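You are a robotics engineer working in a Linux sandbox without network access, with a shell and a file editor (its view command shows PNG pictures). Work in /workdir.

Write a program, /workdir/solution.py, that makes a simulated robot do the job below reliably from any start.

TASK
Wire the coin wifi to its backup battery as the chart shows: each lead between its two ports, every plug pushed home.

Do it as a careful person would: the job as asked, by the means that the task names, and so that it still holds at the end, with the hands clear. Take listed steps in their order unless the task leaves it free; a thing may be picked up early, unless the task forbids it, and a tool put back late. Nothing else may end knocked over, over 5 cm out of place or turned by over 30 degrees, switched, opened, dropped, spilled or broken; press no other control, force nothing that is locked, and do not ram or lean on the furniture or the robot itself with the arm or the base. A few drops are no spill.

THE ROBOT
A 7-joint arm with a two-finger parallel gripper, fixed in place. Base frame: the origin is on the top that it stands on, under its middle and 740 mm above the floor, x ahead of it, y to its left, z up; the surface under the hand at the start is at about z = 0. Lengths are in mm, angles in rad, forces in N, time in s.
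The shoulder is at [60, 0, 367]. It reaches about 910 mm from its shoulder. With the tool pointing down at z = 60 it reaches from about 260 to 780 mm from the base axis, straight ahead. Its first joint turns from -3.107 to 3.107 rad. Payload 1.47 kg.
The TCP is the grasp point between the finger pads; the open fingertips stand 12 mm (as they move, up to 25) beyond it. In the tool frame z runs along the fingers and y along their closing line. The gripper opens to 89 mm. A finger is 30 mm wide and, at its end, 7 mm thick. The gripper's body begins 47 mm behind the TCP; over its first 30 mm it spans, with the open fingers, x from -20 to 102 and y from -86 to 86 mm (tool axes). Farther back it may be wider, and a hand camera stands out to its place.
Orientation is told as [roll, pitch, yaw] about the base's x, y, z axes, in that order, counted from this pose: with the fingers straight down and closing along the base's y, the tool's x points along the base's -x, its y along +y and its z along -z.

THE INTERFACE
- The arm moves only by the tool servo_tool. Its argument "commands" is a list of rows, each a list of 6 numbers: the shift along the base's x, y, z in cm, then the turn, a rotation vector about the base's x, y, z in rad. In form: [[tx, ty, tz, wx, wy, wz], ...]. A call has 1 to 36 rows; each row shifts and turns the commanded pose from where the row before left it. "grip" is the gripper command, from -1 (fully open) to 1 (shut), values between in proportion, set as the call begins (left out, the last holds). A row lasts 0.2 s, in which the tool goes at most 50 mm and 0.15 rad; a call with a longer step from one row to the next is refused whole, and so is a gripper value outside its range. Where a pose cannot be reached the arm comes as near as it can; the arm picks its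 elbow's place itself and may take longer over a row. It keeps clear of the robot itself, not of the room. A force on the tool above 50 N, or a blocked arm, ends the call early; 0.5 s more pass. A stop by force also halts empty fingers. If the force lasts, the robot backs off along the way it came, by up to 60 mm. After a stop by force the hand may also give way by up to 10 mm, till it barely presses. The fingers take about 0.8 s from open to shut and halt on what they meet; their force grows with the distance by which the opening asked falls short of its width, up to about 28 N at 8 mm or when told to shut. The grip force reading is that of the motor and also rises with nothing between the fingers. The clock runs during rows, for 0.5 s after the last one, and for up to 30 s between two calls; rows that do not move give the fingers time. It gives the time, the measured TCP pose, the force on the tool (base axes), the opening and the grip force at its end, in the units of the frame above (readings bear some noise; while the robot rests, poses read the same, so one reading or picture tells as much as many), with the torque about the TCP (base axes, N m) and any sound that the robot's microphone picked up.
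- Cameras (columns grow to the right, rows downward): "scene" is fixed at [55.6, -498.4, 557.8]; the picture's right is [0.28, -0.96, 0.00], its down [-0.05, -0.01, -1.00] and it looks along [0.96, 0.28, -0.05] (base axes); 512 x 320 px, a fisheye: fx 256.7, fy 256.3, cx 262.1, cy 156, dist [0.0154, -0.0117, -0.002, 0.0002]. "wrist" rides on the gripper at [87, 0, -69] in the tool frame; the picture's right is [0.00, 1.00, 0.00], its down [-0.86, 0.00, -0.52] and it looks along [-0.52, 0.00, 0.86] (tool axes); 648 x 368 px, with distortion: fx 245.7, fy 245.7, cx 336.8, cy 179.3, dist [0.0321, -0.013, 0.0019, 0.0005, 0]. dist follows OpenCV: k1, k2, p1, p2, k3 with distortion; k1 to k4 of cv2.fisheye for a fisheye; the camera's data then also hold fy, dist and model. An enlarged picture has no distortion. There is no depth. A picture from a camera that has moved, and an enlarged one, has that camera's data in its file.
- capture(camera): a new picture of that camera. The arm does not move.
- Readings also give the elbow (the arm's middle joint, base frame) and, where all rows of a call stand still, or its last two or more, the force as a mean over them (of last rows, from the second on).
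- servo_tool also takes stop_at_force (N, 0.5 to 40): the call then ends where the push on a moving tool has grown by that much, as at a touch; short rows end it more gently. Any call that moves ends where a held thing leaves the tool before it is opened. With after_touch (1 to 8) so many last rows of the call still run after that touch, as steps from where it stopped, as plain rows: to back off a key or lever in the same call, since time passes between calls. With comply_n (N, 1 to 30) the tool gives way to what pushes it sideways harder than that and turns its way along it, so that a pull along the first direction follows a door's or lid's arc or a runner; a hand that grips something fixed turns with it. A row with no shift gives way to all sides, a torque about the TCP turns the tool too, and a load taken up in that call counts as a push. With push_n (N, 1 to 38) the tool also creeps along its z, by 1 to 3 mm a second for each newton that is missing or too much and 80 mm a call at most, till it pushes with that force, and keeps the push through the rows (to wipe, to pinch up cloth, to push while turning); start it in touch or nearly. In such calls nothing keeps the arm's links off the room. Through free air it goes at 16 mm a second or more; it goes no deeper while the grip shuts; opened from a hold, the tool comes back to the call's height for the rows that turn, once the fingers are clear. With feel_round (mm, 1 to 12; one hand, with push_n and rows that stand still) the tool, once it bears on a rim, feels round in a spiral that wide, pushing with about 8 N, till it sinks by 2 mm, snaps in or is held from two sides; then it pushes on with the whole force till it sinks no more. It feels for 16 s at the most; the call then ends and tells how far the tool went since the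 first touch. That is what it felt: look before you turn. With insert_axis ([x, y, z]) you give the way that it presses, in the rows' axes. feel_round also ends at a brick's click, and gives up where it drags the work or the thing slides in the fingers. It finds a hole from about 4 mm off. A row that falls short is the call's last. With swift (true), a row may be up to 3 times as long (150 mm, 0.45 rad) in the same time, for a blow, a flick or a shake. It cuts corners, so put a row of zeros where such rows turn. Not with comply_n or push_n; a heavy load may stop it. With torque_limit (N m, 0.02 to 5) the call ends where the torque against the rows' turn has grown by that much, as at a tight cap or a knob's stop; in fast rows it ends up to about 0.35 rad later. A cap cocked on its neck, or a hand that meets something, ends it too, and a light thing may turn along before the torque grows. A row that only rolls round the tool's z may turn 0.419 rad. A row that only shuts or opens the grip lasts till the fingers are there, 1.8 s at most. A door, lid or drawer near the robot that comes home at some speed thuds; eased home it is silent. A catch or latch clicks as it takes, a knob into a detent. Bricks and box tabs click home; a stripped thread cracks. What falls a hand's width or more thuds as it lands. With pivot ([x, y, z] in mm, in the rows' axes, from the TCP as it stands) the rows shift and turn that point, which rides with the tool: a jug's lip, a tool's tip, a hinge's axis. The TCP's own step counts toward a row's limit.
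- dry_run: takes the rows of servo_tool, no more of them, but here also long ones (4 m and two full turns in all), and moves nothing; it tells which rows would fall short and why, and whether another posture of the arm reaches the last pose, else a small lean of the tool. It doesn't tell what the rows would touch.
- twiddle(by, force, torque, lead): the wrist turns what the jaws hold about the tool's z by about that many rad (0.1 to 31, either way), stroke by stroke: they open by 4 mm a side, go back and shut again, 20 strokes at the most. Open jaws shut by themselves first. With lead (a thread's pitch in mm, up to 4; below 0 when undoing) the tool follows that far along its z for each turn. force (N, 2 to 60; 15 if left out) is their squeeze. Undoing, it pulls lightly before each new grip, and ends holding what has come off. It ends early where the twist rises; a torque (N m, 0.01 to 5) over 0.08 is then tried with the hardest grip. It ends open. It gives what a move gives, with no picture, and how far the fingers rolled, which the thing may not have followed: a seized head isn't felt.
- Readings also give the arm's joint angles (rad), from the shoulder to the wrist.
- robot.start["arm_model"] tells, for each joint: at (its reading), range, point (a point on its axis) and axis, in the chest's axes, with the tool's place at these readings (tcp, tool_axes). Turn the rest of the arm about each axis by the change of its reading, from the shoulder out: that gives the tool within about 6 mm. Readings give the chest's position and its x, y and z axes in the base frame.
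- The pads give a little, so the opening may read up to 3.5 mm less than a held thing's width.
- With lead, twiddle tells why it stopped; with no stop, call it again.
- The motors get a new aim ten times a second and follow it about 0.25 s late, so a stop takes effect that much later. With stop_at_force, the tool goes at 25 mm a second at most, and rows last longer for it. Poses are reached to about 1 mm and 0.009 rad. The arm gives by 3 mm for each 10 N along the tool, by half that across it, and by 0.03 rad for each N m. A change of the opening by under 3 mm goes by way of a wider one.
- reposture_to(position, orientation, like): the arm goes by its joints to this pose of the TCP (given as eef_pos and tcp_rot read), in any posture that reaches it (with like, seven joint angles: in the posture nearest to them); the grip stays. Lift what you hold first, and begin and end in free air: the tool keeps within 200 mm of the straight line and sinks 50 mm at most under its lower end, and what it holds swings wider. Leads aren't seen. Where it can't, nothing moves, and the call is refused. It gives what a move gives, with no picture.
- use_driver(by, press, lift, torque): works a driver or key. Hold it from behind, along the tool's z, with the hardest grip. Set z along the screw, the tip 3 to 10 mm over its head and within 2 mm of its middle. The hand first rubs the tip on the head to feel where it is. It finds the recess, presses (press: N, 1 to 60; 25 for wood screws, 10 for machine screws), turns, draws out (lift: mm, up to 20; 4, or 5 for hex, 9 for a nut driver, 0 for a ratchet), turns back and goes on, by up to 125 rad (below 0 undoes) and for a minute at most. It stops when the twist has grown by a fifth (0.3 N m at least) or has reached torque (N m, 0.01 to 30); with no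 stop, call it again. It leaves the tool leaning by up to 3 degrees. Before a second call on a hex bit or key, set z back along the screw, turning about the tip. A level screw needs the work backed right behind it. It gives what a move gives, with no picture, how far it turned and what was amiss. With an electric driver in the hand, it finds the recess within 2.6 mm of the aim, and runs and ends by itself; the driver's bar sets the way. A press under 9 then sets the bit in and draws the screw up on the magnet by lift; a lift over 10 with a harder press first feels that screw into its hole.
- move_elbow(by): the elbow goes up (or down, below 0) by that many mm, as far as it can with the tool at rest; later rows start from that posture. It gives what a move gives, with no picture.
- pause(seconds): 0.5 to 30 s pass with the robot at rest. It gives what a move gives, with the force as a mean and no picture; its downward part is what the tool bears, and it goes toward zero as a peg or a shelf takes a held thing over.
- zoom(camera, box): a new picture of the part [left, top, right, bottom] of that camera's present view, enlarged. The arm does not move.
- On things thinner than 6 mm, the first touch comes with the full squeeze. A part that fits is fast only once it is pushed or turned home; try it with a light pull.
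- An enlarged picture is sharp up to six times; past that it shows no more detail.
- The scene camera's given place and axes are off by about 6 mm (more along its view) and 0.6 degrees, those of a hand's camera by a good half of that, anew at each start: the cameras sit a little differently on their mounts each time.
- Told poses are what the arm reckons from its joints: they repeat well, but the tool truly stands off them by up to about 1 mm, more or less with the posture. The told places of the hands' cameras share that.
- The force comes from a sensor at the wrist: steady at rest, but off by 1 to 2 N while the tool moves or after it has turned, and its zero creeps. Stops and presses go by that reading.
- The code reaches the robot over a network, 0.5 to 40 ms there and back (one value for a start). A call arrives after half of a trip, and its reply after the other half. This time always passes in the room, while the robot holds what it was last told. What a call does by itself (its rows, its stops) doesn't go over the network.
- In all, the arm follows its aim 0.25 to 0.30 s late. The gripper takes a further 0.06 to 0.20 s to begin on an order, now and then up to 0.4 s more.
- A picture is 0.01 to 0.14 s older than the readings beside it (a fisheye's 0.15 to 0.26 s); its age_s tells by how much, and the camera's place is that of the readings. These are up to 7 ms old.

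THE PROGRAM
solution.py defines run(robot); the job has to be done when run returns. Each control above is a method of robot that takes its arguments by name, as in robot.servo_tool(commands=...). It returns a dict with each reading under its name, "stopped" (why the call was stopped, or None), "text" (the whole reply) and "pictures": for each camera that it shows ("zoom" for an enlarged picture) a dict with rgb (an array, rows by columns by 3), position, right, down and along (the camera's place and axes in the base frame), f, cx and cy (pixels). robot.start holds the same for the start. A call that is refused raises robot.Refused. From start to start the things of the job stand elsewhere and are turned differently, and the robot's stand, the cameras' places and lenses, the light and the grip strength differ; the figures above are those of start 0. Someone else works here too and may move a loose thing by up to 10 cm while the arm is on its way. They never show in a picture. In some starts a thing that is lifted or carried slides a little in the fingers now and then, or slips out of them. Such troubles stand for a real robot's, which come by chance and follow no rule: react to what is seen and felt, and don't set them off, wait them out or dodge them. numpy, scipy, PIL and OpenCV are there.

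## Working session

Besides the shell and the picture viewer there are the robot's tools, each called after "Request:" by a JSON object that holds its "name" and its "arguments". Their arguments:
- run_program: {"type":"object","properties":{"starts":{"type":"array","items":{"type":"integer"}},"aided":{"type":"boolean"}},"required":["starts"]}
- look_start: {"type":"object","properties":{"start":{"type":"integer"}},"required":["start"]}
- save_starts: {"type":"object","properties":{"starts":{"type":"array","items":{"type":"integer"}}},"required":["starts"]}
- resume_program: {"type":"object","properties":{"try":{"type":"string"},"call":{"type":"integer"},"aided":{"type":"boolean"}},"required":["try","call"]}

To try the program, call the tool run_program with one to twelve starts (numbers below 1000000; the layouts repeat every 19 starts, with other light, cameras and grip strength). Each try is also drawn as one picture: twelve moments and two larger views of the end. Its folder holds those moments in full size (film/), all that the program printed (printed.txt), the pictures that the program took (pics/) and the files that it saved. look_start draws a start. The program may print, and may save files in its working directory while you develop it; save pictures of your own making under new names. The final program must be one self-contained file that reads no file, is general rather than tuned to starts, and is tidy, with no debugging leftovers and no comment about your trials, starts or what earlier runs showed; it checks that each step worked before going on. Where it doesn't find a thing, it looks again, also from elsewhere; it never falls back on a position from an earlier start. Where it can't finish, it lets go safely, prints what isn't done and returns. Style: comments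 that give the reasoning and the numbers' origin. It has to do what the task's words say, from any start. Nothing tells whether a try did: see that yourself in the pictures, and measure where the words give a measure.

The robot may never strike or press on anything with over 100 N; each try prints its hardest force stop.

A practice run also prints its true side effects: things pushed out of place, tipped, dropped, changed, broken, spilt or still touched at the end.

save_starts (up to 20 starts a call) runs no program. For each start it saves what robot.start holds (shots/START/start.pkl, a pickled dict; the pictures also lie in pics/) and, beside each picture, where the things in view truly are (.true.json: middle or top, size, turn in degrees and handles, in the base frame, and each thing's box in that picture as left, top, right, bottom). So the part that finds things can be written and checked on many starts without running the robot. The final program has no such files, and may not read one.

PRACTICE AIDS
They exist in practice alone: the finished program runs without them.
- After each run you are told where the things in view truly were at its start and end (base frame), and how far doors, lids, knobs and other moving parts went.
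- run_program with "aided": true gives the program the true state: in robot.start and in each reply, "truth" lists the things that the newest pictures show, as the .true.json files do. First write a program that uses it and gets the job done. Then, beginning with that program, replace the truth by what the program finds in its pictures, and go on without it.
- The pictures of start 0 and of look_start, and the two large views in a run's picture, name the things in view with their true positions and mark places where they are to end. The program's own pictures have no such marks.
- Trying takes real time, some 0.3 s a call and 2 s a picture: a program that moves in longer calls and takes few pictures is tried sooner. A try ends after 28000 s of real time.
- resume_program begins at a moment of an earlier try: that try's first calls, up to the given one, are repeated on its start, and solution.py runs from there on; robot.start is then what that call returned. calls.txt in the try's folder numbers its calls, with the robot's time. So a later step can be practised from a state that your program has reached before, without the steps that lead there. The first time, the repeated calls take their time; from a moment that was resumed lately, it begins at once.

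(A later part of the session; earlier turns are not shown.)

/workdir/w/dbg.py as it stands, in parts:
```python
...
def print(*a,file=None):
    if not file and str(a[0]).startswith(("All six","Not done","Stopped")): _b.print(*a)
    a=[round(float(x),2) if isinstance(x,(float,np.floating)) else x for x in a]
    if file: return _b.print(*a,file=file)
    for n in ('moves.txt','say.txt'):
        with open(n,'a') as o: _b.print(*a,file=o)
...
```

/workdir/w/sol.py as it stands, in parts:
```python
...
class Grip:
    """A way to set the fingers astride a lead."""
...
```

Request:
{"name": "run_program", "arguments": {"starts": [20,25,27,12,14,16,17,18,26,29,34,19], "aided": true}}

```text
start 20: the program ran to its end; ended at 753 s after 457 calls; force stops 0; side effects: none; picture: runs/012_start20/film.png
truly, at the start (base frame, mm): red lead middle [626.0, 308.0, 4.0]; red plug middle [825.0, 277.0, 7.0], turned -95.0 degrees; red plug middle [436.0, 370.0, 11.0], turned -115.0 degrees; yellow lead middle [392.0, 285.0, 3.0]; yellow plug middle [575.0, 349.0, 8.0], turned -68.0 degrees; yellow plug middle [205.0, 234.0, 8.0], turned -76.0 degrees; blue lead middle [417.0, 356.0, 2.0]; blue plug middle [736.0, 392.0, 7.0], turned -84.0 degrees; blue plug middle [97.0, 321.0, 7.0], turned -84.0 degrees
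truly, at the end (base frame, mm): red lead middle [685.0, 243.0, 16.0]; red plug middle [606.0, 326.0, 7.0], turned 49.0 degrees; red plug middle [605.0, 174.0, 50.0], turned 0.0 degrees; yellow lead middle [439.0, 271.0, 27.0]; yellow plug middle [495.0, 173.0, 50.0], turned -180.0 degrees; yellow plug middle [363.0, 173.0, 50.0], turned 0.0 degrees; blue lead middle [450.0, 355.0, 10.0]; blue plug middle [736.0, 392.0, 7.0], turned -84.0 degrees; blue plug middle [297.0, 174.0, 50.0], turned 0.0 degrees; wiring chart middle [562.0, -78.0, 175.0], turned -180.0 degrees
Not done: red lead to battery 12 V; blue lead to battery 5 V

start 25: the program ran to its end; ended at 558 s after 397 calls; force stops 0; side effects: none; picture: runs/012_start25/film.png
truly, at the start (base frame, mm): red lead middle [210.0, -387.0, 3.0]; red plug middle [173.0, -189.0, 7.0], turned 11.0 degrees; red plug middle [247.0, -585.0, 7.0], turned 10.0 degrees; yellow lead middle [199.0, -567.0, 4.0]; yellow plug middle [258.0, -383.0, 8.0], turned -19.0 degrees; yellow plug middle [143.0, -752.0, 8.0], turned -17.0 degrees; blue lead middle [98.0, -360.0, 2.0]; blue plug middle [155.0, -44.0, 7.0], turned -10.0 degrees; blue plug middle [41.0, -677.0, 7.0], turned -10.0 degrees; wiring chart middle [531.0, -404.0, 175.0], turned -94.0 degrees
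truly, at the end (base frame, mm): red lead middle [178.0, -309.0, 24.0]; red plug middle [275.0, -221.0, 50.0], turned -86.0 degrees; red plug middle [275.0, -346.0, 50.0], turned 94.0 degrees; yellow lead middle [180.0, -513.0, 27.0]; yellow plug middle [277.0, -455.0, 50.0], turned -90.0 degrees; yellow plug middle [277.0, -587.0, 50.0], turned 90.0 degrees; blue lead middle [168.0, -383.0, 19.0]; blue plug middle [276.0, -120.0, 50.0], turned -89.0 degrees; blue plug middle [276.0, -653.0, 50.0], turned 90.0 degrees; wiring chart middle [531.0, -404.0, 175.0], turned -94.0 degrees
All six plugs are home.

start 27: the program ran to its end; ended at 656 s after 448 calls; force stops 0; side effects: none; picture: runs/012_start27/film.png
truly, at the start (base frame, mm): red lead middle [344.0, 276.0, 3.0]; red plug middle [156.0, 348.0, 7.0], turned 71.0 degrees; red plug middle [536.0, 213.0, 7.0], turned 72.0 degrees; yellow lead middle [524.0, 328.0, 3.0]; yellow plug middle [335.0, 292.0, 8.0], turned 100.0 degrees; yellow plug middle [713.0, 365.0, 8.0], turned 101.0 degrees; blue lead middle [278.0, 215.0, 2.0]; blue plug middle [-41.0, 256.0, 7.0], turned 83.0 degrees; blue plug middle [597.0, 175.0, 7.0], turned 83.0 degrees; wiring chart middle [399.0, 584.0, 175.0], turned 3.0 degrees
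truly, at the end (base frame, mm): red lead middle [271.0, 273.0, 25.0]; red plug middle [220.0, 376.0, 50.0], turned 0.0 degrees; red plug middle [345.0, 376.0, 50.0], turned 180.0 degrees; yellow lead middle [511.0, 280.0, 25.0]; yellow plug middle [455.0, 378.0, 50.0], turned 0.0 degrees; yellow plug middle [587.0, 378.0, 50.0], turned -180.0 degrees; blue lead middle [389.0, 267.0, 18.0]; blue plug middle [120.0, 376.0, 50.0], turned 0.0 degrees; wiring chart middle [399.0, 584.0, 175.0], turned 3.0 degrees
All six plugs are home.

start 12: the program ran to its end; ended at 482 s after 331 calls; force stops 0; side effects: none; picture: runs/012_start12/film.png
truly, at the start (base frame, mm): red lead middle [481.0, -139.0, 3.0]; red plug middle [318.0, -19.0, 7.0], turned 55.0 degrees; red plug middle [643.0, -261.0, 7.0], turned 53.0 degrees; yellow lead middle [572.0, -266.0, 3.0]; yellow plug middle [420.0, -146.0, 8.0], turned 54.0 degrees; yellow plug middle [711.0, -399.0, 8.0], turned 45.0 degrees; blue lead middle [441.0, -238.0, 2.0]; blue plug middle [266.0, 32.0, 7.0], turned 33.0 degrees; blue plug middle [615.0, -508.0, 7.0], turned 33.0 degrees
truly, at the end (base frame, mm): red lead middle [385.0, -70.0, 26.0]; red plug middle [421.0, 39.0, 50.0], turned -45.0 degrees; red plug middle [510.0, -49.0, 50.0], turned 135.0 degrees; yellow lead middle [564.0, -240.0, 27.0]; yellow plug middle [589.0, -126.0, 50.0], turned -45.0 degrees; yellow plug middle [682.0, -219.0, 50.0], turned 135.0 degrees; blue lead middle [462.0, -153.0, 17.0]; blue plug middle [350.0, 110.0, 49.0], turned -45.0 degrees; blue plug middle [727.0, -267.0, 50.0], turned 135.0 degrees; wiring chart middle [769.0, 77.0, 175.0], turned -46.0 degrees
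All six plugs are home.

start 14: the program ran to its end; ended at 535 s after 349 calls; force stops 0; side effects: none; picture: runs/012_start14/film.png
truly, at the start (base frame, mm): red lead middle [430.0, -50.0, 3.0]; red plug middle [320.0, 120.0, 7.0], turned 35.0 degrees; red plug middle [541.0, -219.0, 8.0], turned 37.0 degrees; yellow lead middle [563.0, -211.0, 3.0]; yellow plug middle [405.0, -100.0, 8.0], turned 55.0 degrees; yellow plug middle [722.0, -322.0, 8.0], turned 55.0 degrees; blue lead middle [463.0, -239.0, 2.0]; blue plug middle [297.0, 37.0, 7.0], turned 33.0 degrees; blue plug middle [648.0, -502.0, 7.0], turned 33.0 degrees
truly, at the end (base frame, mm): red lead middle [418.0, -86.0, 27.0]; red plug middle [457.0, 4.0, 50.0], turned -45.0 degrees; red plug middle [545.0, -84.0, 50.0], turned 135.0 degrees; yellow lead middle [597.0, -273.0, 27.0]; yellow plug middle [624.0, -161.0, 50.0], turned -45.0 degrees; yellow plug middle [718.0, -254.0, 50.0], turned 135.0 degrees; blue lead middle [495.0, -189.0, 20.0]; blue plug middle [386.0, 75.0, 50.0], turned -45.0 degrees; blue plug middle [763.0, -302.0, 50.0], turned 135.0 degrees
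All six plugs are home.

start 16: the program ran to its end; ended at 592 s after 386 calls; force stops 1, the hardest at 50 N; side effects: none; picture: runs/012_start16/film.png
truly, at the start (base frame, mm): red lead middle [601.0, 236.0, 3.0]; red plug middle [801.0, 212.0, 7.0], turned -97.0 degrees; red plug middle [401.0, 260.0, 7.0], turned -97.0 degrees; yellow lead middle [435.0, 296.0, 5.0]; yellow plug middle [627.0, 274.0, 8.0], turned -95.0 degrees; yellow plug middle [245.0, 328.0, 8.0], turned -99.0 degrees; blue lead middle [424.0, 330.0, 3.0]; blue plug middle [742.0, 285.0, 7.0], turned -98.0 degrees; wiring chart middle [469.0, -80.0, 175.0], turned -168.0 degrees
truly, at the end (base frame, mm): red lead middle [669.0, 278.0, 26.0]; red plug middle [730.0, 175.0, 50.0], turned -180.0 degrees; red plug middle [605.0, 175.0, 51.0], turned 1.0 degrees; yellow lead middle [444.0, 269.0, 27.0]; yellow plug middle [495.0, 173.0, 50.0], turned 180.0 degrees; yellow plug middle [363.0, 173.0, 50.0], turned 0.0 degrees; blue lead middle [561.0, 279.0, 25.0]; blue plug middle [829.0, 174.0, 50.0], turned -179.0 degrees; blue plug middle [297.0, 174.0, 51.0], turned 0.0 degrees; wiring chart middle [469.0, -80.0, 175.0], turned -168.0 degrees
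All six plugs are home.

start 17: the program ran to its end; ended at 445 s after 301 calls; force stops 0; side effects: none; picture: runs/012_start17/film.png
truly, at the start (base frame, mm): red lead middle [347.0, 122.0, 3.0]; red plug middle [221.0, 280.0, 7.0], turned 39.0 degrees; red plug middle [473.0, -35.0, 7.0], turned 39.0 degrees; yellow lead middle [517.0, -189.0, 3.0]; yellow plug middle [393.0, -40.0, 8.0], turned 40.0 degrees; yellow plug middle [640.0, -338.0, 8.0], turned 39.0 degrees; blue lead middle [484.0, -192.0, 2.0]; blue plug middle [259.0, 37.0, 7.0], turned 45.0 degrees; blue plug middle [710.0, -422.0, 7.0], turned 45.0 degrees; wiring chart middle [712.0, 177.0, 175.0], turned -53.0 degrees
truly, at the end (base frame, mm): red lead middle [349.0, 38.0, 25.0]; red plug middle [386.0, 145.0, 50.0], turned -45.0 degrees; red plug middle [474.0, 57.0, 50.0], turned 135.0 degrees; yellow lead middle [525.0, -130.0, 24.0]; yellow plug middle [553.0, -20.0, 50.0], turned -45.0 degrees; blue lead middle [423.0, -45.0, 25.0]; blue plug middle [315.0, 216.0, 50.0], turned -44.0 degrees; wiring chart middle [712.0, 177.0, 175.0], turned -53.0 degrees
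All six plugs are home.

start 18: the program ran to its end; ended at 867 s after 538 calls; force stops 0; side effects: none; picture: runs/012_start18/film.png
truly, at the start (base frame, mm): red lead middle [439.0, 37.0, 3.0]; red plug middle [607.0, -74.0, 7.0], turned 57.0 degrees; yellow lead middle [611.0, -98.0, 3.0]; yellow plug middle [480.0, 44.0, 8.0], turned 35.0 degrees; yellow plug middle [754.0, -228.0, 8.0], turned 48.0 degrees; blue lead middle [447.0, -173.0, 2.0]; blue plug middle [688.0, -387.0, 7.0], turned 49.0 degrees; wiring chart middle [690.0, 209.0, 175.0], turned -60.0 degrees
truly, at the end (base frame, mm): red lead middle [316.0, 71.0, 23.0]; red plug middle [350.0, 181.0, 50.0], turned -45.0 degrees; red plug middle [439.0, 92.0, 49.0], turned 135.0 degrees; yellow lead middle [496.0, -102.0, 25.0]; yellow plug middle [518.0, 16.0, 50.0], turned -45.0 degrees; blue lead middle [391.0, -5.0, 20.0]; blue plug middle [280.0, 251.0, 50.0], turned -45.0 degrees; blue plug middle [657.0, -125.0, 50.0], turned 135.0 degrees; wiring chart middle [690.0, 209.0, 175.0], turned -60.0 degrees
All six plugs are home.

start 26: the program ran to its end; ended at 560 s after 394 calls; force stops 0; side effects: none; picture: runs/012_start26/film.png
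truly, at the start (base frame, mm): red lead middle [154.0, -451.0, 4.0]; red plug middle [167.0, -249.0, 7.0], turned -2.0 degrees; red plug middle [142.0, -652.0, 7.0], turned -2.0 degrees; yellow lead middle [155.0, -577.0, 4.0]; yellow plug middle [194.0, -399.0, 8.0], turned -28.0 degrees; yellow plug middle [145.0, -764.0, 8.0], turned -11.0 degrees; blue lead middle [205.0, -370.0, 2.0]; blue plug middle [245.0, -690.0, 7.0], turned 7.0 degrees
truly, at the end (base frame, mm): red lead middle [181.0, -361.0, 28.0]; red plug middle [275.0, -271.0, 50.0], turned -87.0 degrees; red plug middle [276.0, -396.0, 50.0], turned 92.0 degrees; yellow lead middle [178.0, -563.0, 26.0]; yellow plug middle [278.0, -505.0, 50.0], turned -90.0 degrees; yellow plug middle [277.0, -637.0, 50.0], turned 90.0 degrees; blue lead middle [179.0, -423.0, 17.0]; blue plug middle [276.0, -170.0, 50.0], turned -89.0 degrees; blue plug middle [276.0, -703.0, 50.0], turned 90.0 degrees; wiring chart middle [557.0, -384.0, 175.0], turned -81.0 degrees
All six plugs are home.

start 29: the program ran to its end; ended at 492 s after 328 calls; force stops 0; side effects: none; picture: runs/012_start29/film.png
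truly, at the start (base frame, mm): red lead middle [397.0, -57.0, 3.0]; red plug middle [527.0, -209.0, 7.0], turned 34.0 degrees; yellow lead middle [510.0, -159.0, 3.0]; yellow plug middle [354.0, -54.0, 8.0], turned 46.0 degrees; yellow plug middle [679.0, -248.0, 8.0], turned 59.0 degrees; blue lead middle [337.0, -70.0, 2.0]; blue plug middle [570.0, -293.0, 7.0], turned 41.0 degrees; wiring chart middle [692.0, 84.0, 175.0], turned -46.0 degrees
truly, at the end (base frame, mm): red lead middle [352.0, -37.0, 26.0]; red plug middle [386.0, 75.0, 50.0], turned -45.0 degrees; red plug middle [474.0, -14.0, 50.0], turned 135.0 degrees; yellow lead middle [523.0, -199.0, 25.0]; yellow plug middle [553.0, -90.0, 50.0], turned -45.0 degrees; yellow plug middle [647.0, -184.0, 50.0], turned 135.0 degrees; blue lead middle [407.0, -106.0, 23.0]; blue plug middle [315.0, 145.0, 50.0], turned -45.0 degrees; blue plug middle [692.0, -231.0, 50.0], turned 134.0 degrees; wiring chart middle [692.0, 84.0, 175.0], turned -46.0 degrees
All six plugs are home.

start 34: the program ran to its end; ended at 667 s after 438 calls; force stops 0; side effects: none; picture: runs/012_start34/film.png
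truly, at the start (base frame, mm): red lead middle [394.0, 27.0, 3.0]; red plug middle [271.0, 187.0, 7.0], turned 37.0 degrees; red plug middle [522.0, -129.0, 7.0], turned 48.0 degrees; yellow lead middle [568.0, -205.0, 3.0]; yellow plug middle [451.0, -51.0, 12.0], turned 44.0 degrees; yellow plug middle [680.0, -363.0, 8.0], turned 35.0 degrees; blue lead middle [526.0, -189.0, 3.0]; blue plug middle [390.0, 110.0, 7.0], turned 34.0 degrees; blue plug middle [749.0, -424.0, 7.0], turned 34.0 degrees; wiring chart middle [788.0, 126.0, 175.0], turned -52.0 degrees
truly, at the end (base frame, mm): red lead middle [384.0, 7.0, 25.0]; red plug middle [421.0, 110.0, 50.0], turned -45.0 degrees; red plug middle [510.0, 22.0, 50.0], turned 135.0 degrees; yellow lead middle [561.0, -166.0, 25.0]; yellow plug middle [589.0, -55.0, 50.0], turned -45.0 degrees; yellow plug middle [682.0, -148.0, 50.0], turned 135.0 degrees; blue lead middle [461.0, -87.0, 22.0]; blue plug middle [351.0, 181.0, 50.0], turned -45.0 degrees; blue plug middle [727.0, -196.0, 50.0], turned 136.0 degrees; wiring chart middle [788.0, 126.0, 175.0], turned -52.0 degrees
All six plugs are home.

start 19: the program ran to its end; ended at 429 s after 290 calls; force stops 0; side effects: none; picture: runs/012_start19/film.png
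truly, at the start (base frame, mm): red lead middle [374.0, 11.0, 5.0]; red plug middle [228.0, 143.0, 7.0], turned 40.0 degrees; red plug middle [498.0, -135.0, 7.0], turned 25.0 degrees; yellow lead middle [547.0, -99.0, 3.0]; yellow plug middle [396.0, 23.0, 8.0], turned 51.0 degrees; yellow plug middle [697.0, -221.0, 8.0], turned 51.0 degrees; blue lead middle [477.0, -118.0, 2.0]; blue plug middle [229.0, 85.0, 7.0], turned 49.0 degrees; blue plug middle [726.0, -323.0, 7.0], turned 51.0 degrees; wiring chart middle [556.0, 294.0, 175.0], turned -45.0 degrees
truly, at the end (base frame, mm): red lead middle [313.0, 76.0, 24.0]; red plug middle [351.0, 181.0, 50.0], turned -45.0 degrees; red plug middle [439.0, 92.0, 50.0], turned 135.0 degrees; yellow lead middle [494.0, -99.0, 24.0]; yellow plug middle [518.0, 16.0, 50.0], turned -45.0 degrees; yellow plug middle [611.0, -78.0, 50.0], turned 135.0 degrees; blue lead middle [389.0, -14.0, 21.0]; blue plug middle [280.0, 251.0, 49.0], turned -45.0 degrees; wiring chart middle [556.0, 294.0, 175.0], turned -45.0 degrees
All six plugs are home.
```

```bash
cd /workdir/w; cat > odd.sh <<'E'
#!/bin/bash
# odd.sh run : only the unusual events
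cd /workdir/runs
for d in $(ls -dv $1*); do echo "--- $d"; grep -E "^(move by|Trying|felt|Stopped|Not|approach|.* lead to .*:|port 0.[0-6])" $d/say.txt | grep -v "approach.*\[25.  0.\]" | sed -E 's/np.float64//g; s/Grip.lean=.(-?[0-9].[0-9]{1,2})[0-9]*., roll=.(-?[0-9].[0-9]{1,2})[0-9]*., flip=(.)[a-z]*./\1,\2,\3/; s/(-?[0-9]{2,3})\.[0-9]*/\1/g; s/([0-9]\.[0-9])[0-9]([] ])/\1\2/g; s/  */ /g; s/ lead to//g; s/\[ /[/g' | uniq -c | sed 's/^ *1 //; s/^  *//' | cut -c1-170 | head -${2:-30}; done
E
chmod +x odd.sh; ./odd.sh 012
```

```text
--- 012_start12
blue battery 5 V: a move was refused: it found no way there; nothing moved
felt [-2.1 0.2 -1.2 ] snap
--- 012_start14
approach blue coin box POWER [25 -15] 12
move by plug 0.0,0.0,F [-26 373 6.2] [-142 342 6.5 ]
felt [-1.2 0.9 1.8] 
move by wire 10 0.0,0.0,F [-127 155 7.6] [-243 124 7.5 ]
felt [-1.6 0.5 1.4] 
--- 012_start16
approach red battery 12 V [25 15] 14
approach blue battery 5 V [14 30] 30
move by plug 0.34,-0.17,F [-50 266 6.8] [-197 181 6.5 ]
move by wire 25 0.0,0.0,F [-164 86 7.4] [-206 12 7.5 ]
move by wire 19 0.0,0.0,F [-156 17 7.8] [-241 17 7.5 ]
move by wire 22 0.0,0.0,F [-135 161 6.7] [-255 161 6.5 ]
move by wire 10 0.0,0.0,F [-163 154 6.7] [-164 34 6.5 ]
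move by wire 4 0.0,0.0,F [-161 61 7.1] [-205 36 6.5 ]
felt [-2.2 -0.3 0.1 ] 
red battery 12 V: there is no place to see the port from
blue battery 5 V: there is no place to see the port from
--- 012_start17
approach blue battery 5 V [25 15] 16
move by plug 0.0,0.0,F [-32 406 7.0] [-117 321 6.5 ]
--- 012_start18
approach blue battery 5 V [14 0.] 17
move by wire 22 0.34,0.0,F [-7.5 -154 6.7] [-123 -123 6.5 ]
move by wire 7 0.0,0.0,F [-81 -96 6.7] [-112 19 6.5 ]
move by wire 7 0.0,0.0,F [-110 16 6.7] [-159 4.0 6.5 ]
move by plug 0.0,0.0,F [-130 110 8.6 ] [-152 28 7.5 ]
yellow router LAN: the fingers closed to 20 mm, which is not the plug's width
move by plug 0.0,0.0,F [-131 110 8.3] [-153 28 7.5 ]
yellow router LAN: the fingers closed to 20 mm, which is not the plug's width
move by plug 0.0,0.0,F [-130 110 8.3] [-152 28 7.5 ]
yellow router LAN: the fingers closed to 19 mm, which is not the plug's width
move by plug 0.0,0.0,F [-130 110 8.3] [-152 28 7.5 ]
move by plug 0.0,0.0,F [-112 -261 7.4 ] [-148 -225 7.5 ]
move by plug 0.0,0.0,F [-150 -225 7.6] [-163 -273 7.5 ]
yellow coin box DATA: a move was refused: it found no way there; nothing moved
move by wire 16 0.0,0.0,F [-175 92 7.9] [-206 -23 7.5 ]
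--- 012_start19
approach blue battery 5 V [14 0.] 17
move by wire 4 0.0,0.0,F [-94 49 7.9] [-214 -70 7.5 ]
--- 012_start20
approach red battery 12 V [25 15] 14
approach blue battery 5 V [25 -45] inf
move by wire 4 0.34,0.0,F [-115 289 6.5 ] [-116 119 6.5 ]
move by plug 0.0,0.0,F [-170 104 6.6] [-145 61 6.5 ]
move by plug 0.0,0.0,F [-150 61 6.5] [-125 18 6.5 ]
move by plug 0.0,0.0,F [-127 19 6.5] [-152 63 6.5 ]
4 blue battery 5 V: the hand can get neither at the plug nor at its wire
move by plug 0.0,-0.29,F [-207 175 6.7 ] [-148 71 6.5 ]
3 red battery 12 V: the hand can get neither at the plug nor at its wire
4 blue battery 5 V: the hand can get neither at the plug nor at its wire
4 red battery 12 V: the hand can get neither at the plug nor at its wire
4 blue battery 5 V: the hand can get neither at the plug nor at its wire
Not done: red battery 12 V; blue battery 5 V
--- 012_start25
approach blue battery 5 V [14 15] 23
Trying another way: a move was refused: it found no way there; nothing moved
move by plug 0.34,0.0,F [-40 -163 6.4] [-144 -103 6.5 ]
move by wire 22 0.0,0.0,F [-65 158 9.3] [-150 10 7.5 ]
move by wire 13 0.0,0.0,F [-129 36 9.0] [-129 -48 7.5 ]
Trying another way: a move was refused: it found no way there; nothing moved
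move by wire 22 0.34,0.0,F [-132 371 6.7] [-132 201 6.5 ]
--- 012_start26
approach blue battery 5 V [25 15] 14
felt [-0.9 0.3 1.1] 
move by wire 7 0.0,0.0,F [-101 79 8.3] [-174 36 7.5 ]
move by wire 4 0.0,0.0,F [-133 49 8.5] [-206 7.2 7.5 ]
move by wire 4 0.34,0.0,F [-133 -354 7.5 ] [-132 -184 7.5 ]
move by wire 16 0.69,0.0,F [-126 412 6.7] [-126 292 6.5 ]
move by plug 0.69,0.17,F [-101 342 6.6] [-186 195 6.5 ]
move by wire 25 0.69,0.0,F [-37 -309 6.8] [-141 -249 6.5 ]
--- 012_start27
approach blue battery 5 V [14 0.] 12
move by plug 0.69,-0.17,F [-37 256 6.8] [-87 256 6.5 ]
felt [-1.0 0.0 0.2] snap
move by wire 4 0.0,0.0,F [-100 75 8.5] [-142 2.1 7.5 ]
move by plug 0.69,0.0,F [-18 -346 8.4] [-122 -286 7.5 ]
4 blue battery 5 V: the hand can get neither at the plug nor at its wire
move by wire 16 0.69,0.0,F [-146 353 7. ] [-96 353 6.5 ]
move by plug 0.0,0.17,F [-110 344 6.7] [-85 301 6.5 ]
--- 012_start29
approach blue battery 5 V [25 15] 17
move by wire 10 0.0,0.0,F [-128 124 8.4] [-248 4.1 7.5 ]
move by wire 4 0.69,0.0,F [-94 446 7.0] [-116 364 6.5 ]
--- 012_start34
move by wire 4 0.0,0.0,F [-99 70 8.1] [-121 -12 7.5 ]
move by plug 0.34,0.0,F [-162 -360 7.9 ] [-282 -240 7.5 ]
yellow coin box DATA: a move was refused: it found no way there; nothing moved
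move by wire 31 0.0,0.0,F [-56 210 6.7] [-172 241 6.5 ]
move by plug 0.0,0.0,F [-180 -324 6.5] [-202 -242 6.5 ]
blue coin box POWER: a move was refused: it found no way there; nothing moved
```

```bash
cd /workdir/runs; for d in 012*; do grep -B7 -A2 "^felt" $d/say.txt | grep -E "^(held|port|push|felt)" | tr '\n' '|' | sed 's/  */ /g; s/|held/\nheld/g'; grep -q ^felt $d/say.txt && echo " <- $d"; done; echo; cat 012*/say.txt | grep ^push | awk '{printf "%s%s", $0, (NR%2?" ":"\n")}' | head -0; python3 - <<'E'
import glob,re,numpy as np
for d in sorted(glob.glob('012*')):
    L=open(d+'/say.txt').read().split('==')[1:]
    out=[]
    for b in L:
        P=[(float(re.findall(r'-?\d+\.\d*',l)[0]),'snap' in l) for l in b.split('\n') if l.startswith('push')]
        if P: out.append(b.split()[0][0]+' '+' '.join(f'{x:.1f}{"s" if s else ""}' for x,s in P))
    print(d[9:],' | '.join(out))
E
grep -n -B3 -A3 "50 N\|above" 012_start16/moves.txt | cut -c1-330 | head -20; grep "stoppe" 012_start16/moves.txt | grep -v "as was asked" | cut -c1-400
```

```text
held [-1.52 -0. -0.37] -8.09|port 0.96 [ 0. -0.38 0.03]|push [-7.73 -0.14 -0.79] |felt [-2.15 0.25 -1.2 ] snap|push [-1.62 0.72 -1.18] snap|push [ 1.03 0.28 -2.91] snap| <- 012_start12
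held [0.29 0. 0.82] -0.41|port 0.96 [0. 0.35 0.46]|push [-7.23 -0.68 0.92] |felt [-1.23 0.99 1.86] |push [0.55 0.86 1.72] snap|push [1.76 0.46 1.3 ] snap
held [ 0.07 -0. 0.18] -0.04|port 0.96 [0. 0.66 0.06]|push [-7.58 0.53 -0.42] |felt [-1.61 0.59 1.43] |push [ 1.51 0.59 -0.77] snap|push [ 1.57 0.51 -1.5 ] snap| <- 012_start14
held [-0.3 -0. -0.92] 1.1|port 0.96 [ 0. 0.19 -0.35]|push [-8.53 -0.12 -0.56] |felt [-2.22 -0.38 0.1 ] |push [ 0.64 -0.08 -0.33] snap|push [ 0.71 -0.4 0.13] snap| <- 012_start16
held [-0.03 0. 0.24] -0.75|port 0.97 [0. 0.53 0.27]|push [-8.62 0.78 0.44] |felt [-0.97 0.38 1.12] |push [0.16 0.84 0.81] snap|push [0.14 0.97 0.65] snap| <- 012_start26
held [ 0.29 -0. 0.93] -0.65|port 0.97 [0. 0.19 0.5 ]|push [-8.35 -0.25 0.74] |felt [-1.04 0.02 0.25] snap|push [-0.51 -0.12 0.2 ] snap|push [-0.39 -0.28 -0.03] snap| <- 012_start27

12 r -1.0 3.1s | r -3.8 1.9s | y -2.4 2.7s | y -4.9 1.1s | b -7.7 -1.6s 1.0s | b -5.7 -0.5s
14 r -4.5 0.7s | r -7.2 0.6s 1.8s | y -5.0 0.0s | y -4.3 1.2s | b -7.6 1.5s 1.6s | b -3.6 1.1s
16 r -3.0 1.1s | r -4.1 0.2s | y -5.2 -0.2s | y -4.4 -0.1s | b -8.5 0.6s 0.7s | b -4.5 -0.2s
17 r -2.1 2.5s | r -4.5 -0.3s | y -3.0 1.6s | y -5.4 -0.2s | b -2.3 2.4s | b -5.5 -0.9s
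18 r -6.4 -1.6s | r -5.8 2.9s | y -5.2 -0.6s | b -5.4 -1.0s | b -5.3 -0.7s | y -5.2 -0.1s
19 r -4.2 0.3s | r -3.6 0.8s | y -2.8 1.2s | y -4.9 0.3s | b -5.5 -1.0s | b -4.4 0.4s
20 r -6.2 -1.4s | y -6.4 -1.5s | y -5.1 -0.1s | b -5.3 -1.1s
25 r -2.7 1.5s | r -4.3 0.5s | y -3.7 1.0s | y -4.5 0.5s | b -4.7 -0.3s | b -4.5 0.9s
26 r -8.6 0.2s 0.1s | r -4.0 1.2s | y -4.8 -0.1s | y -4.2 1.2s | b -4.9 -0.2s | b -4.1 0.9s
27 r -8.3 -0.5s -0.4s | r -3.8 1.0s | y -5.0 -0.3s | y -4.4 0.5s | b -4.1 0.6s | b -5.1 -0.1s
29 r -3.9 0.9s | r -3.7 1.4s | y -3.6 1.0s | y -4.1 1.3s | b -4.1 0.4s | b -4.1 1.0s
34 r -3.6 1.5s | r -3.4 2.2s | y -4.6 0.3s | y -4.5 0.7s | b -4.9 1.8s | b -3.5 1.6s
436-servo slide<push {'stop_at_force': 24} t=528.2 eef_po=[816.7,183.1,71.2] tcp_ro=[0.538,-0.183,-1.669] force=[7.3,33.1,-5.7] wrist_=[0.66,-0.09,0.44] finger=12.8 grip_f=27.8 joint =[0.435,1.248,-0.255,1.018,-0.319,0.499,-0.867]
437-push [ 0.71 -0.4   0.13] snap
438-servo set_gap<release {'grip': 0.4157303370786517} t=529.4 eef_po=[818.9,179.8,71.6] tcp_ro=[0.543,-0.185,-1.672] force=[8.6,30.3,-5.1] mean f=[7.78,30.88,-5.05] wrist_=[0.71,-0.16,0.41] finger=25.2 grip_f=0.1 joint =[0.433,1.251,-0.26,1.014,-0.323,0.494,-0.866]
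439:servo slide<release {} stoppe=stopped in row 2: the force on the tool passed its limit at 50 N (the readings are  t=530.2 eef_po=[816.8,180.1,71.2] tcp_ro=[0.543,-0.18,-1.667] force=[-0.4,0.3,0.0] wrist_=[-0.02,-0.02,-0.01] finger=26.0 grip_f=0.1 joint =[0.433,1.241,-0.257,1.037,-0.323,0.48,-0.867] stops =1,the hardest at 50
440:servo slide<rise {} t=531.4 eef_po=[816.7,180.2,112.0] tcp_ro=[0.543,-0.184,-1.67] force=[-0.2,0.0,-0.1] wrist_=[0.03,-0.02,0.0] finger=26.0 grip_f=0.1 joint =[0.438,1.145,-0.25,1.091,-0.328,0.52,-0.887] stops =1,the hardest at 50 N
441:take_posture swing<travel [ 0.32  0.72  0.04  1.07  0.06  1.36 -1.68] t=533.1 eef_po=[672.7,239.1,309.6] tcp_ro=[0.005,0.088,-1.133] force=[-0.1,-0.4,0.4] wrist_=[0.05,0.0,-0.02] finger=26.0 grip_f=0.0 joint =[0.286,0.712,0.094,1.08,0.026,1.353,-1.656] stops =1,the hardest at 50 N
442:servo settle<look {} t=533.8 eef_po=[672.6,239.2,309.5] tcp_ro=[0.003,0.09,-1.134] force=[0.2,-0.6,0.3] mean f=[0.2,-0.5,0.33] wrist_=[0.09,0.03,-0.01] finger=26.0 grip_f=0.1 joint =[0.286,0.716,0.094,1.073,0.028,1.358,-1.656] stops =1,the hardest at 50 N
443-VIEW 70 look_over_table<work_on
444:take_posture swing<travel [ 0.31 -0.4   0.37  2.48  0.25  1.   -1.05] t=536.2 eef_po=[328.7,248.1,309.7] tcp_ro=[0.005,0.087,-1.567] force=[0.3,-0.4,0.4] wrist_=[0.05,0.06,0.0] finger=26.0 grip_f=0.0 joint =[0.346,-0.401,0.34,2.478,0.234,0.998,-1.033] stops =1,the hardest at 50 N
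445:servo settle<look {} t=536.9 eef_po=[328.5,248.1,309.5] tcp_ro=[0.003,0.087,-1.567] force=[0.3,-0.4,0.2] mean f=[0.31,-0.46,0.3] wrist_=[0.04,0.05,0.0] finger=26.0 grip_f=0.0 joint =[0.346,-0.4,0.34,2.477,0.234,1.0,-1.033] stops =1,the hardest at 50 N
446-VIEW 71 look_over_table<work_on
447-== blue lead to coin box POWER 1
448:take_posture swing<travel [ 1.09  0.15  0.11  2.56 -0.43  0.41  1.68] t=541.6 eef_po=[208.7,359.5,123.1] tcp_ro=[-0.002,0.159,3.063] force=[0.1,-0.3,0.3] wrist_=[0.04,0.03,0.0] finger=26.0 grip_f=0.1 joint =[1.047,0.154,0.152,2.566,-0.45,0.412,1.688] stops =1,the hardest at 50 N
449:servo settle<zoom {} t=542.4 eef_po=[208.9,359.7,123.5] tcp_ro=[-0.002,0.159,3.063] force=[0.2,-0.3,0.2] mean f=[0.14,-0.31,0.21] wrist_=[0.03,0.03,-0.01] finger=26.0 grip_f=0.1 joint =[1.045,0.154,0.152,2.566,-0.449,0.412,1.686] stops =1,the hardest at 50 N
450-VIEW 72 zoom_on<look_at_plug
451-top 1.0 [-0.66 -1.74  0.8 ]
452-hemmed False chain True [-202.61 -346.17    7.3 ] -94.67
453:take_posture swing<travel [0.85 0.33 0.12 2.32 0.47 0.76 0.66] t=546.0 eef_po=[230.3,359.7,112.6] tcp_ro=[-0.002,-0.417,3.061] force=[0.3,-0.4,-0.2] wrist_=[0.05,0.05,-0.03] finger=26.0 grip_f=0.0 joint =[0.836,0.332,0.14,2.321,0.468,0.759,0.67] stops =1,the hardest at 50 N
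454:take_posture take<advance [0.87 0.48 0.12 2.29 0.52 0.65 0.59] t=546.9 eef_po=[230.0,360.0,59.8] tcp_ro=[0.002,-0.421,3.061] force=[0.3,-0.4,0.1] wrist_=[0.04,0.05,-0.02] finger=26.0 grip_f=0.2 joint =[0.864,0.485,0.124,2.292,0.52,0.649,0.597] stops =1,the hardest at 50 N
455:servo settle<zoom {} t=547.7 eef_po=[229.8,359.8,59.9] tcp_ro=[0.0,-0.419,3.061] force=[0.2,-0.3,-0.1] mean f=[0.22,-0.33,-0.07] wrist_=[0.04,0.04,-0.03] finger=26.0 grip_f=0.2 joint =[0.864,0.483,0.124,2.295,0.52,0.648,0.599] stops =1,the hardest at 50 N
servo slide<release {} stoppe=stopped in row 2: the force on the tool passed its limit at 50 N (the readings are  t=530.2 eef_po=[816.8,180.1,71.2] tcp_ro=[0.543,-0.18,-1.667] force=[-0.4,0.3,0.0] wrist_=[-0.02,-0.02,-0.01] finger=26.0 grip_f=0.1 joint =[0.433,1.241,-0.257,1.037,-0.323,0.48,-0.867] stops =1,the hardest at 50 N
```

```bash
cd /workdir/runs; grep -E "^(==|hemmed|move by|top|both)" 012_start20/say.txt | cut -c1-150 | sed 's/np.float64//g' | head -22; grep -A3 "== red lead to battery" 012_start20/say.txt | grep hemmed | uniq | tail -8 | head -3; grep -m1 "stoppe" 012_start20/calls.txt; grep -m3 -B3 -A1 "refused" 012_start34/moves.txt | cut -c1-330| sed 's/force=.*joint/joint/'; grep -m3 -B3 -A1 "refused" 012_start12/moves.txt | cut -c1-330| sed 's/force=.*joint/joint/';  grep -m3 -B3 -A1 "refused" 012_start18/moves.txt | cut -c1-330| sed 's/force=.*joint/joint/'
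```

```text
== red lead to battery 12 V 2
move by wire 4 Grip(lean=(0.3490658503988659), roll=(0.0), flip=False) [-115.95  289.2     6.5 ] [-116.05  119.2     6.5 ]
== red lead to battery 12 V 2
top 1.0 [-0.72  0.81  0.12]
hemmed False chain False [-170.69  104.39    6.62] 163.78
move by plug Grip(lean=(0.0), roll=(0.0), flip=False) [-170.69  104.39    6.62] [-145.72   61.08    6.5 ]
both 1.0 [654.69 330.01   6.81] [ 0.1  -0.51 73.51]
== red lead to battery 12 V 2
top 1.0 [0.13 0.87 0.07]
hemmed False chain False [-150.82   61.53    6.57] 165.04
move by plug Grip(lean=(0.0), roll=(0.0), flip=False) [-150.82   61.53    6.57] [-125.85   18.21    6.5 ]
both 1.0 [611.86 309.74   6.58] [-0.06  1.31 75.01]
== red lead to battery 12 V 2
top 1.0 [0.39 1.05 0.08]
hemmed False chain False [-127.94   19.77    6.58] 159.96
move by plug Grip(lean=(0.0), roll=(0.0), flip=False) [-127.94   19.77    6.58] [-152.91   63.09    6.5 ]
both 1.0 [570.   286.98   6.45] [ 0.27  0.93 70.  ]
== red lead to router POWER 2
top 1.0 [2.88 1.46 0.61]
hemmed False chain True [-215.97 -129.48    7.11] -114.17
both 1.0 [421.98 374.35  10.15] [ -0.37   2.56 155.6 ]
== yellow lead to router LAN 2
hemmed False chain False [-207.99  175.83    6.7 ] -143.7
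hemmed False chain False [-175.81   44.02    6.41] -130.56
hemmed False chain False [-175.65   43.77    6.56] -130.74
servo slide<follow {'stop_at_force': 5.0} t=342.2 eef_po=[555.4,-300.0,102.7] tcp_ro=[0.004,-0.437,-0.45] joint =[-1.112,0.967,0.916,1.724,1.775,-0.635,0.951]
take_posture reshape<follow [-0.31  0.61 -0.14  2.07  1.04  0.07  2.16] t=343.0 eef_po=[555.7,-300.0,102.8] tcp_ro=[0.004,-0.437,-0.45] joint =[-1.094,0.951,0.89,1.721,1.801,-0.616,0.941]
take_posture reshape<follow [-0.31  0.61 -0.14  2.07  1.04  0.07  2.16] t=343.0 eef_po=[555.7,-300.0,102.8] tcp_ro=[0.004,-0.437,-0.45] joint =[-1.094,0.951,0.89,1.721,1.801,-0.616,0.941]
yellow lead to coin box DATA: a move was refused: it found no way there; nothing moved
servo slide<put_down {'stop_at_force': 8} t=343.9 eef_po=[555.6,-300.0,102.8] tcp_ro=[0.004,-0.437,-0.45] joint =[-1.094,0.951,0.89,1.721,1.801,-0.618,0.941]
--
servo slide<follow {'stop_at_force': 5.0} t=581.7 eef_po=[570.1,-310.9,104.1] tcp_ro=[0.002,-0.434,-0.354] joint =[-1.005,0.949,0.749,1.539,2.14,-0.557,0.524]
take_posture reshape<follow [-0.06  0.7  -0.45  1.96  1.3   0.29  1.92] t=582.5 eef_po=[569.9,-310.8,104.0] tcp_ro=[0.002,-0.434,-0.354] joint =[-1.005,0.948,0.747,1.539,2.14,-0.557,0.525]
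take_posture reshape<follow [-0.06  0.7  -0.45  1.96  1.3   0.29  1.92] t=582.5 eef_po=[569.9,-310.8,104.0] tcp_ro=[0.002,-0.434,-0.354] joint =[-1.005,0.948,0.747,1.539,2.14,-0.557,0.525]
blue lead to coin box POWER: a move was refused: it found no way there; nothing moved
servo slide<put_down {'stop_at_force': 8} t=583.4 eef_po=[570.0,-310.8,104.0] tcp_ro=[0.002,-0.434,-0.354] joint =[-1.005,0.948,0.747,1.539,2.14,-0.557,0.525]
servo slide<follow {'stop_at_force': 5.0} t=306.5 eef_po=[270.5,21.5,104.2] tcp_ro=[0.004,-0.434,2.152] joint =[0.625,-0.079,-0.773,2.904,0.454,0.641,0.436]
take_posture reshape<follow [ 1.57  0.5  -1.58  2.83  1.05  1.02  0.  ] t=307.4 eef_po=[270.6,21.5,104.0] tcp_ro=[0.004,-0.433,2.154] joint =[0.724,-0.087,-0.88,2.906,0.431,0.635,0.452]
take_posture reshape<follow [ 1.57  0.5  -1.58  2.83  1.05  1.02  0.  ] t=307.4 eef_po=[270.6,21.5,104.0] tcp_ro=[0.004,-0.433,2.154] joint =[0.724,-0.087,-0.88,2.906,0.431,0.635,0.452]
blue lead to battery 5 V: a move was refused: it found no way there; nothing moved
servo slide<put_down {'stop_at_force': 8} t=308.3 eef_po=[270.7,21.5,104.1] tcp_ro=[0.003,-0.435,2.152] joint =[0.723,-0.087,-0.878,2.906,0.433,0.635,0.452]
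servo slide<follow {'stop_at_force': 5.0} t=561.5 eef_po=[547.5,-149.0,103.6] tcp_ro=[0.0,-0.437,0.044] joint =[-0.979,0.572,0.461,2.278,-1.206,-0.024,-2.604]
take_posture reshape<follow [-0.15  0.63 -0.45  2.07 -1.73 -0.48 -1.82] t=562.3 eef_po=[547.3,-149.9,103.5] tcp_ro=[0.0,-0.437,0.044] joint =[-0.981,0.574,0.461,2.276,-1.206,-0.024,-2.606]
take_posture reshape<follow [-0.15  0.63 -0.45  2.07 -1.73 -0.48 -1.82] t=562.3 eef_po=[547.3,-149.9,103.5] tcp_ro=[0.0,-0.437,0.044] joint =[-0.981,0.574,0.461,2.276,-1.206,-0.024,-2.606]
yellow lead to coin box DATA: a move was refused: it found no way there; nothing moved
servo slide<put_down {'stop_at_force': 8} t=563.3 eef_po=[547.3,-149.9,103.5] tcp_ro=[-0.002,-0.437,0.044] joint =[-0.979,0.574,0.461,2.276,-1.206,-0.024,-2.606]
```

```bash
cd /workdir/runs; python3 - <<'E'
import glob,re,numpy as np
for d in sorted(glob.glob('012*')):
    out=[]
    for l in open(d+'/say.txt'):
        if l.startswith('in port'):
            v=re.findall(r'-?\d+\.\d*',l); out.append(f'{l.split()[2][0]} {v[0]} {float(v[1]):.1f}')
    print(d[9:],' | '.join(out))
E
cat 012*/say.txt | grep -E "^(top|both|port) " | awk '{print $1,$2}' | sort | uniq -c | tr '\n' ';' | sed 's/  */ /g'; echo; cat 012*/say.txt | grep ^held | sed 's/[][]//g' | awk '($5>4||$5<-4||$4>1.5||$4<-1.5){printf "%s|", $0}' | sed 's/  */ /g'; grep -m1 -h "after a stop\|gave way\|commanded" 012_start16/calls.txt | cut -c1-600; sed -n 1,3p 012_start16/calls.txt | cut -c1-300
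```

```text
12 b 0.99 0.4 | y 1.0 -0.0 | y 1.0 0.1 | r 1.0 0.3 | r 0.99 -0.5 | b 0.95 -0.8
14 b 1.0 0.9 | y 1.0 0.6 | y 1.0 0.7 | r 1.0 0.9 | r 0.98 0.8 | b 0.98 0.8
16 b 0.99 0.1 | y 1.0 -0.1 | y 1.0 0.5 | r 1.0 0.5
17 b 1.0 0.4 | y 1.0 0.0 | y 1.0 0.6 | r 1.0 0.5 | r 0.99 1.1 | b 0.95 1.2
18 b 1.0 0.7 | y 1.0 0.6 | y 1.0 0.5 | r 1.0 0.2 | r 0.97 0.4 | b 0.93 0.8
19 b 1.0 0.3 | y 1.0 0.2 | y 1.0 0.5 | r 1.0 0.4 | r 0.97 0.5 | b 0.95 0.5
20 b 0.99 0.6 | y 1.0 0.5 | y 1.0 0.5 | r 1.0 0.6
25 b 0.99 1.0 | y 1.0 0.4 | y 1.0 0.4 | r 1.0 0.1 | r 1.0 -0.4 | b 0.78 5.0
26 b 1.0 1.3 | y 1.0 0.9 | y 1.0 1.0 | r 1.0 0.8 | r 1.0 0.1 | b 0.94 1.0
27 b 1.0 0.6 | y 1.0 0.4 | y 1.0 0.6 | r 1.0 0.8 | r 1.0 0.7 | b 0.98 0.9
29 b 0.99 1.3 | y 1.0 1.0 | y 1.0 0.6 | r 1.0 0.7 | r 0.99 0.2 | b 0.92 0.5
34 b 1.0 1.1 | y 0.99 0.9 | y 1.0 0.6 | r 1.0 0.8 | r 0.99 0.9 | b 0.98 0.8
 1 both 0.8; 1 both 0.91; 2 both 0.95; 2 both 0.96; 7 both 0.97; 4 both 0.98; 8 both 0.99; 69 both 1.0; 1 port 0.83; 1 port 0.85; 1 port 0.9; 1 port 0.91; 6 port 0.95; 19 port 0.96; 25 port 0.97; 16 port 0.98; 3 top 0.97; 4 top 0.98; 3 top 0.99; 131 top 1.0;
held -1.52 -0. -0.37 -8.09|1 1.6 s servo_tool
2 7.5 s reposture_to
3 8.2 s servo_tool
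```

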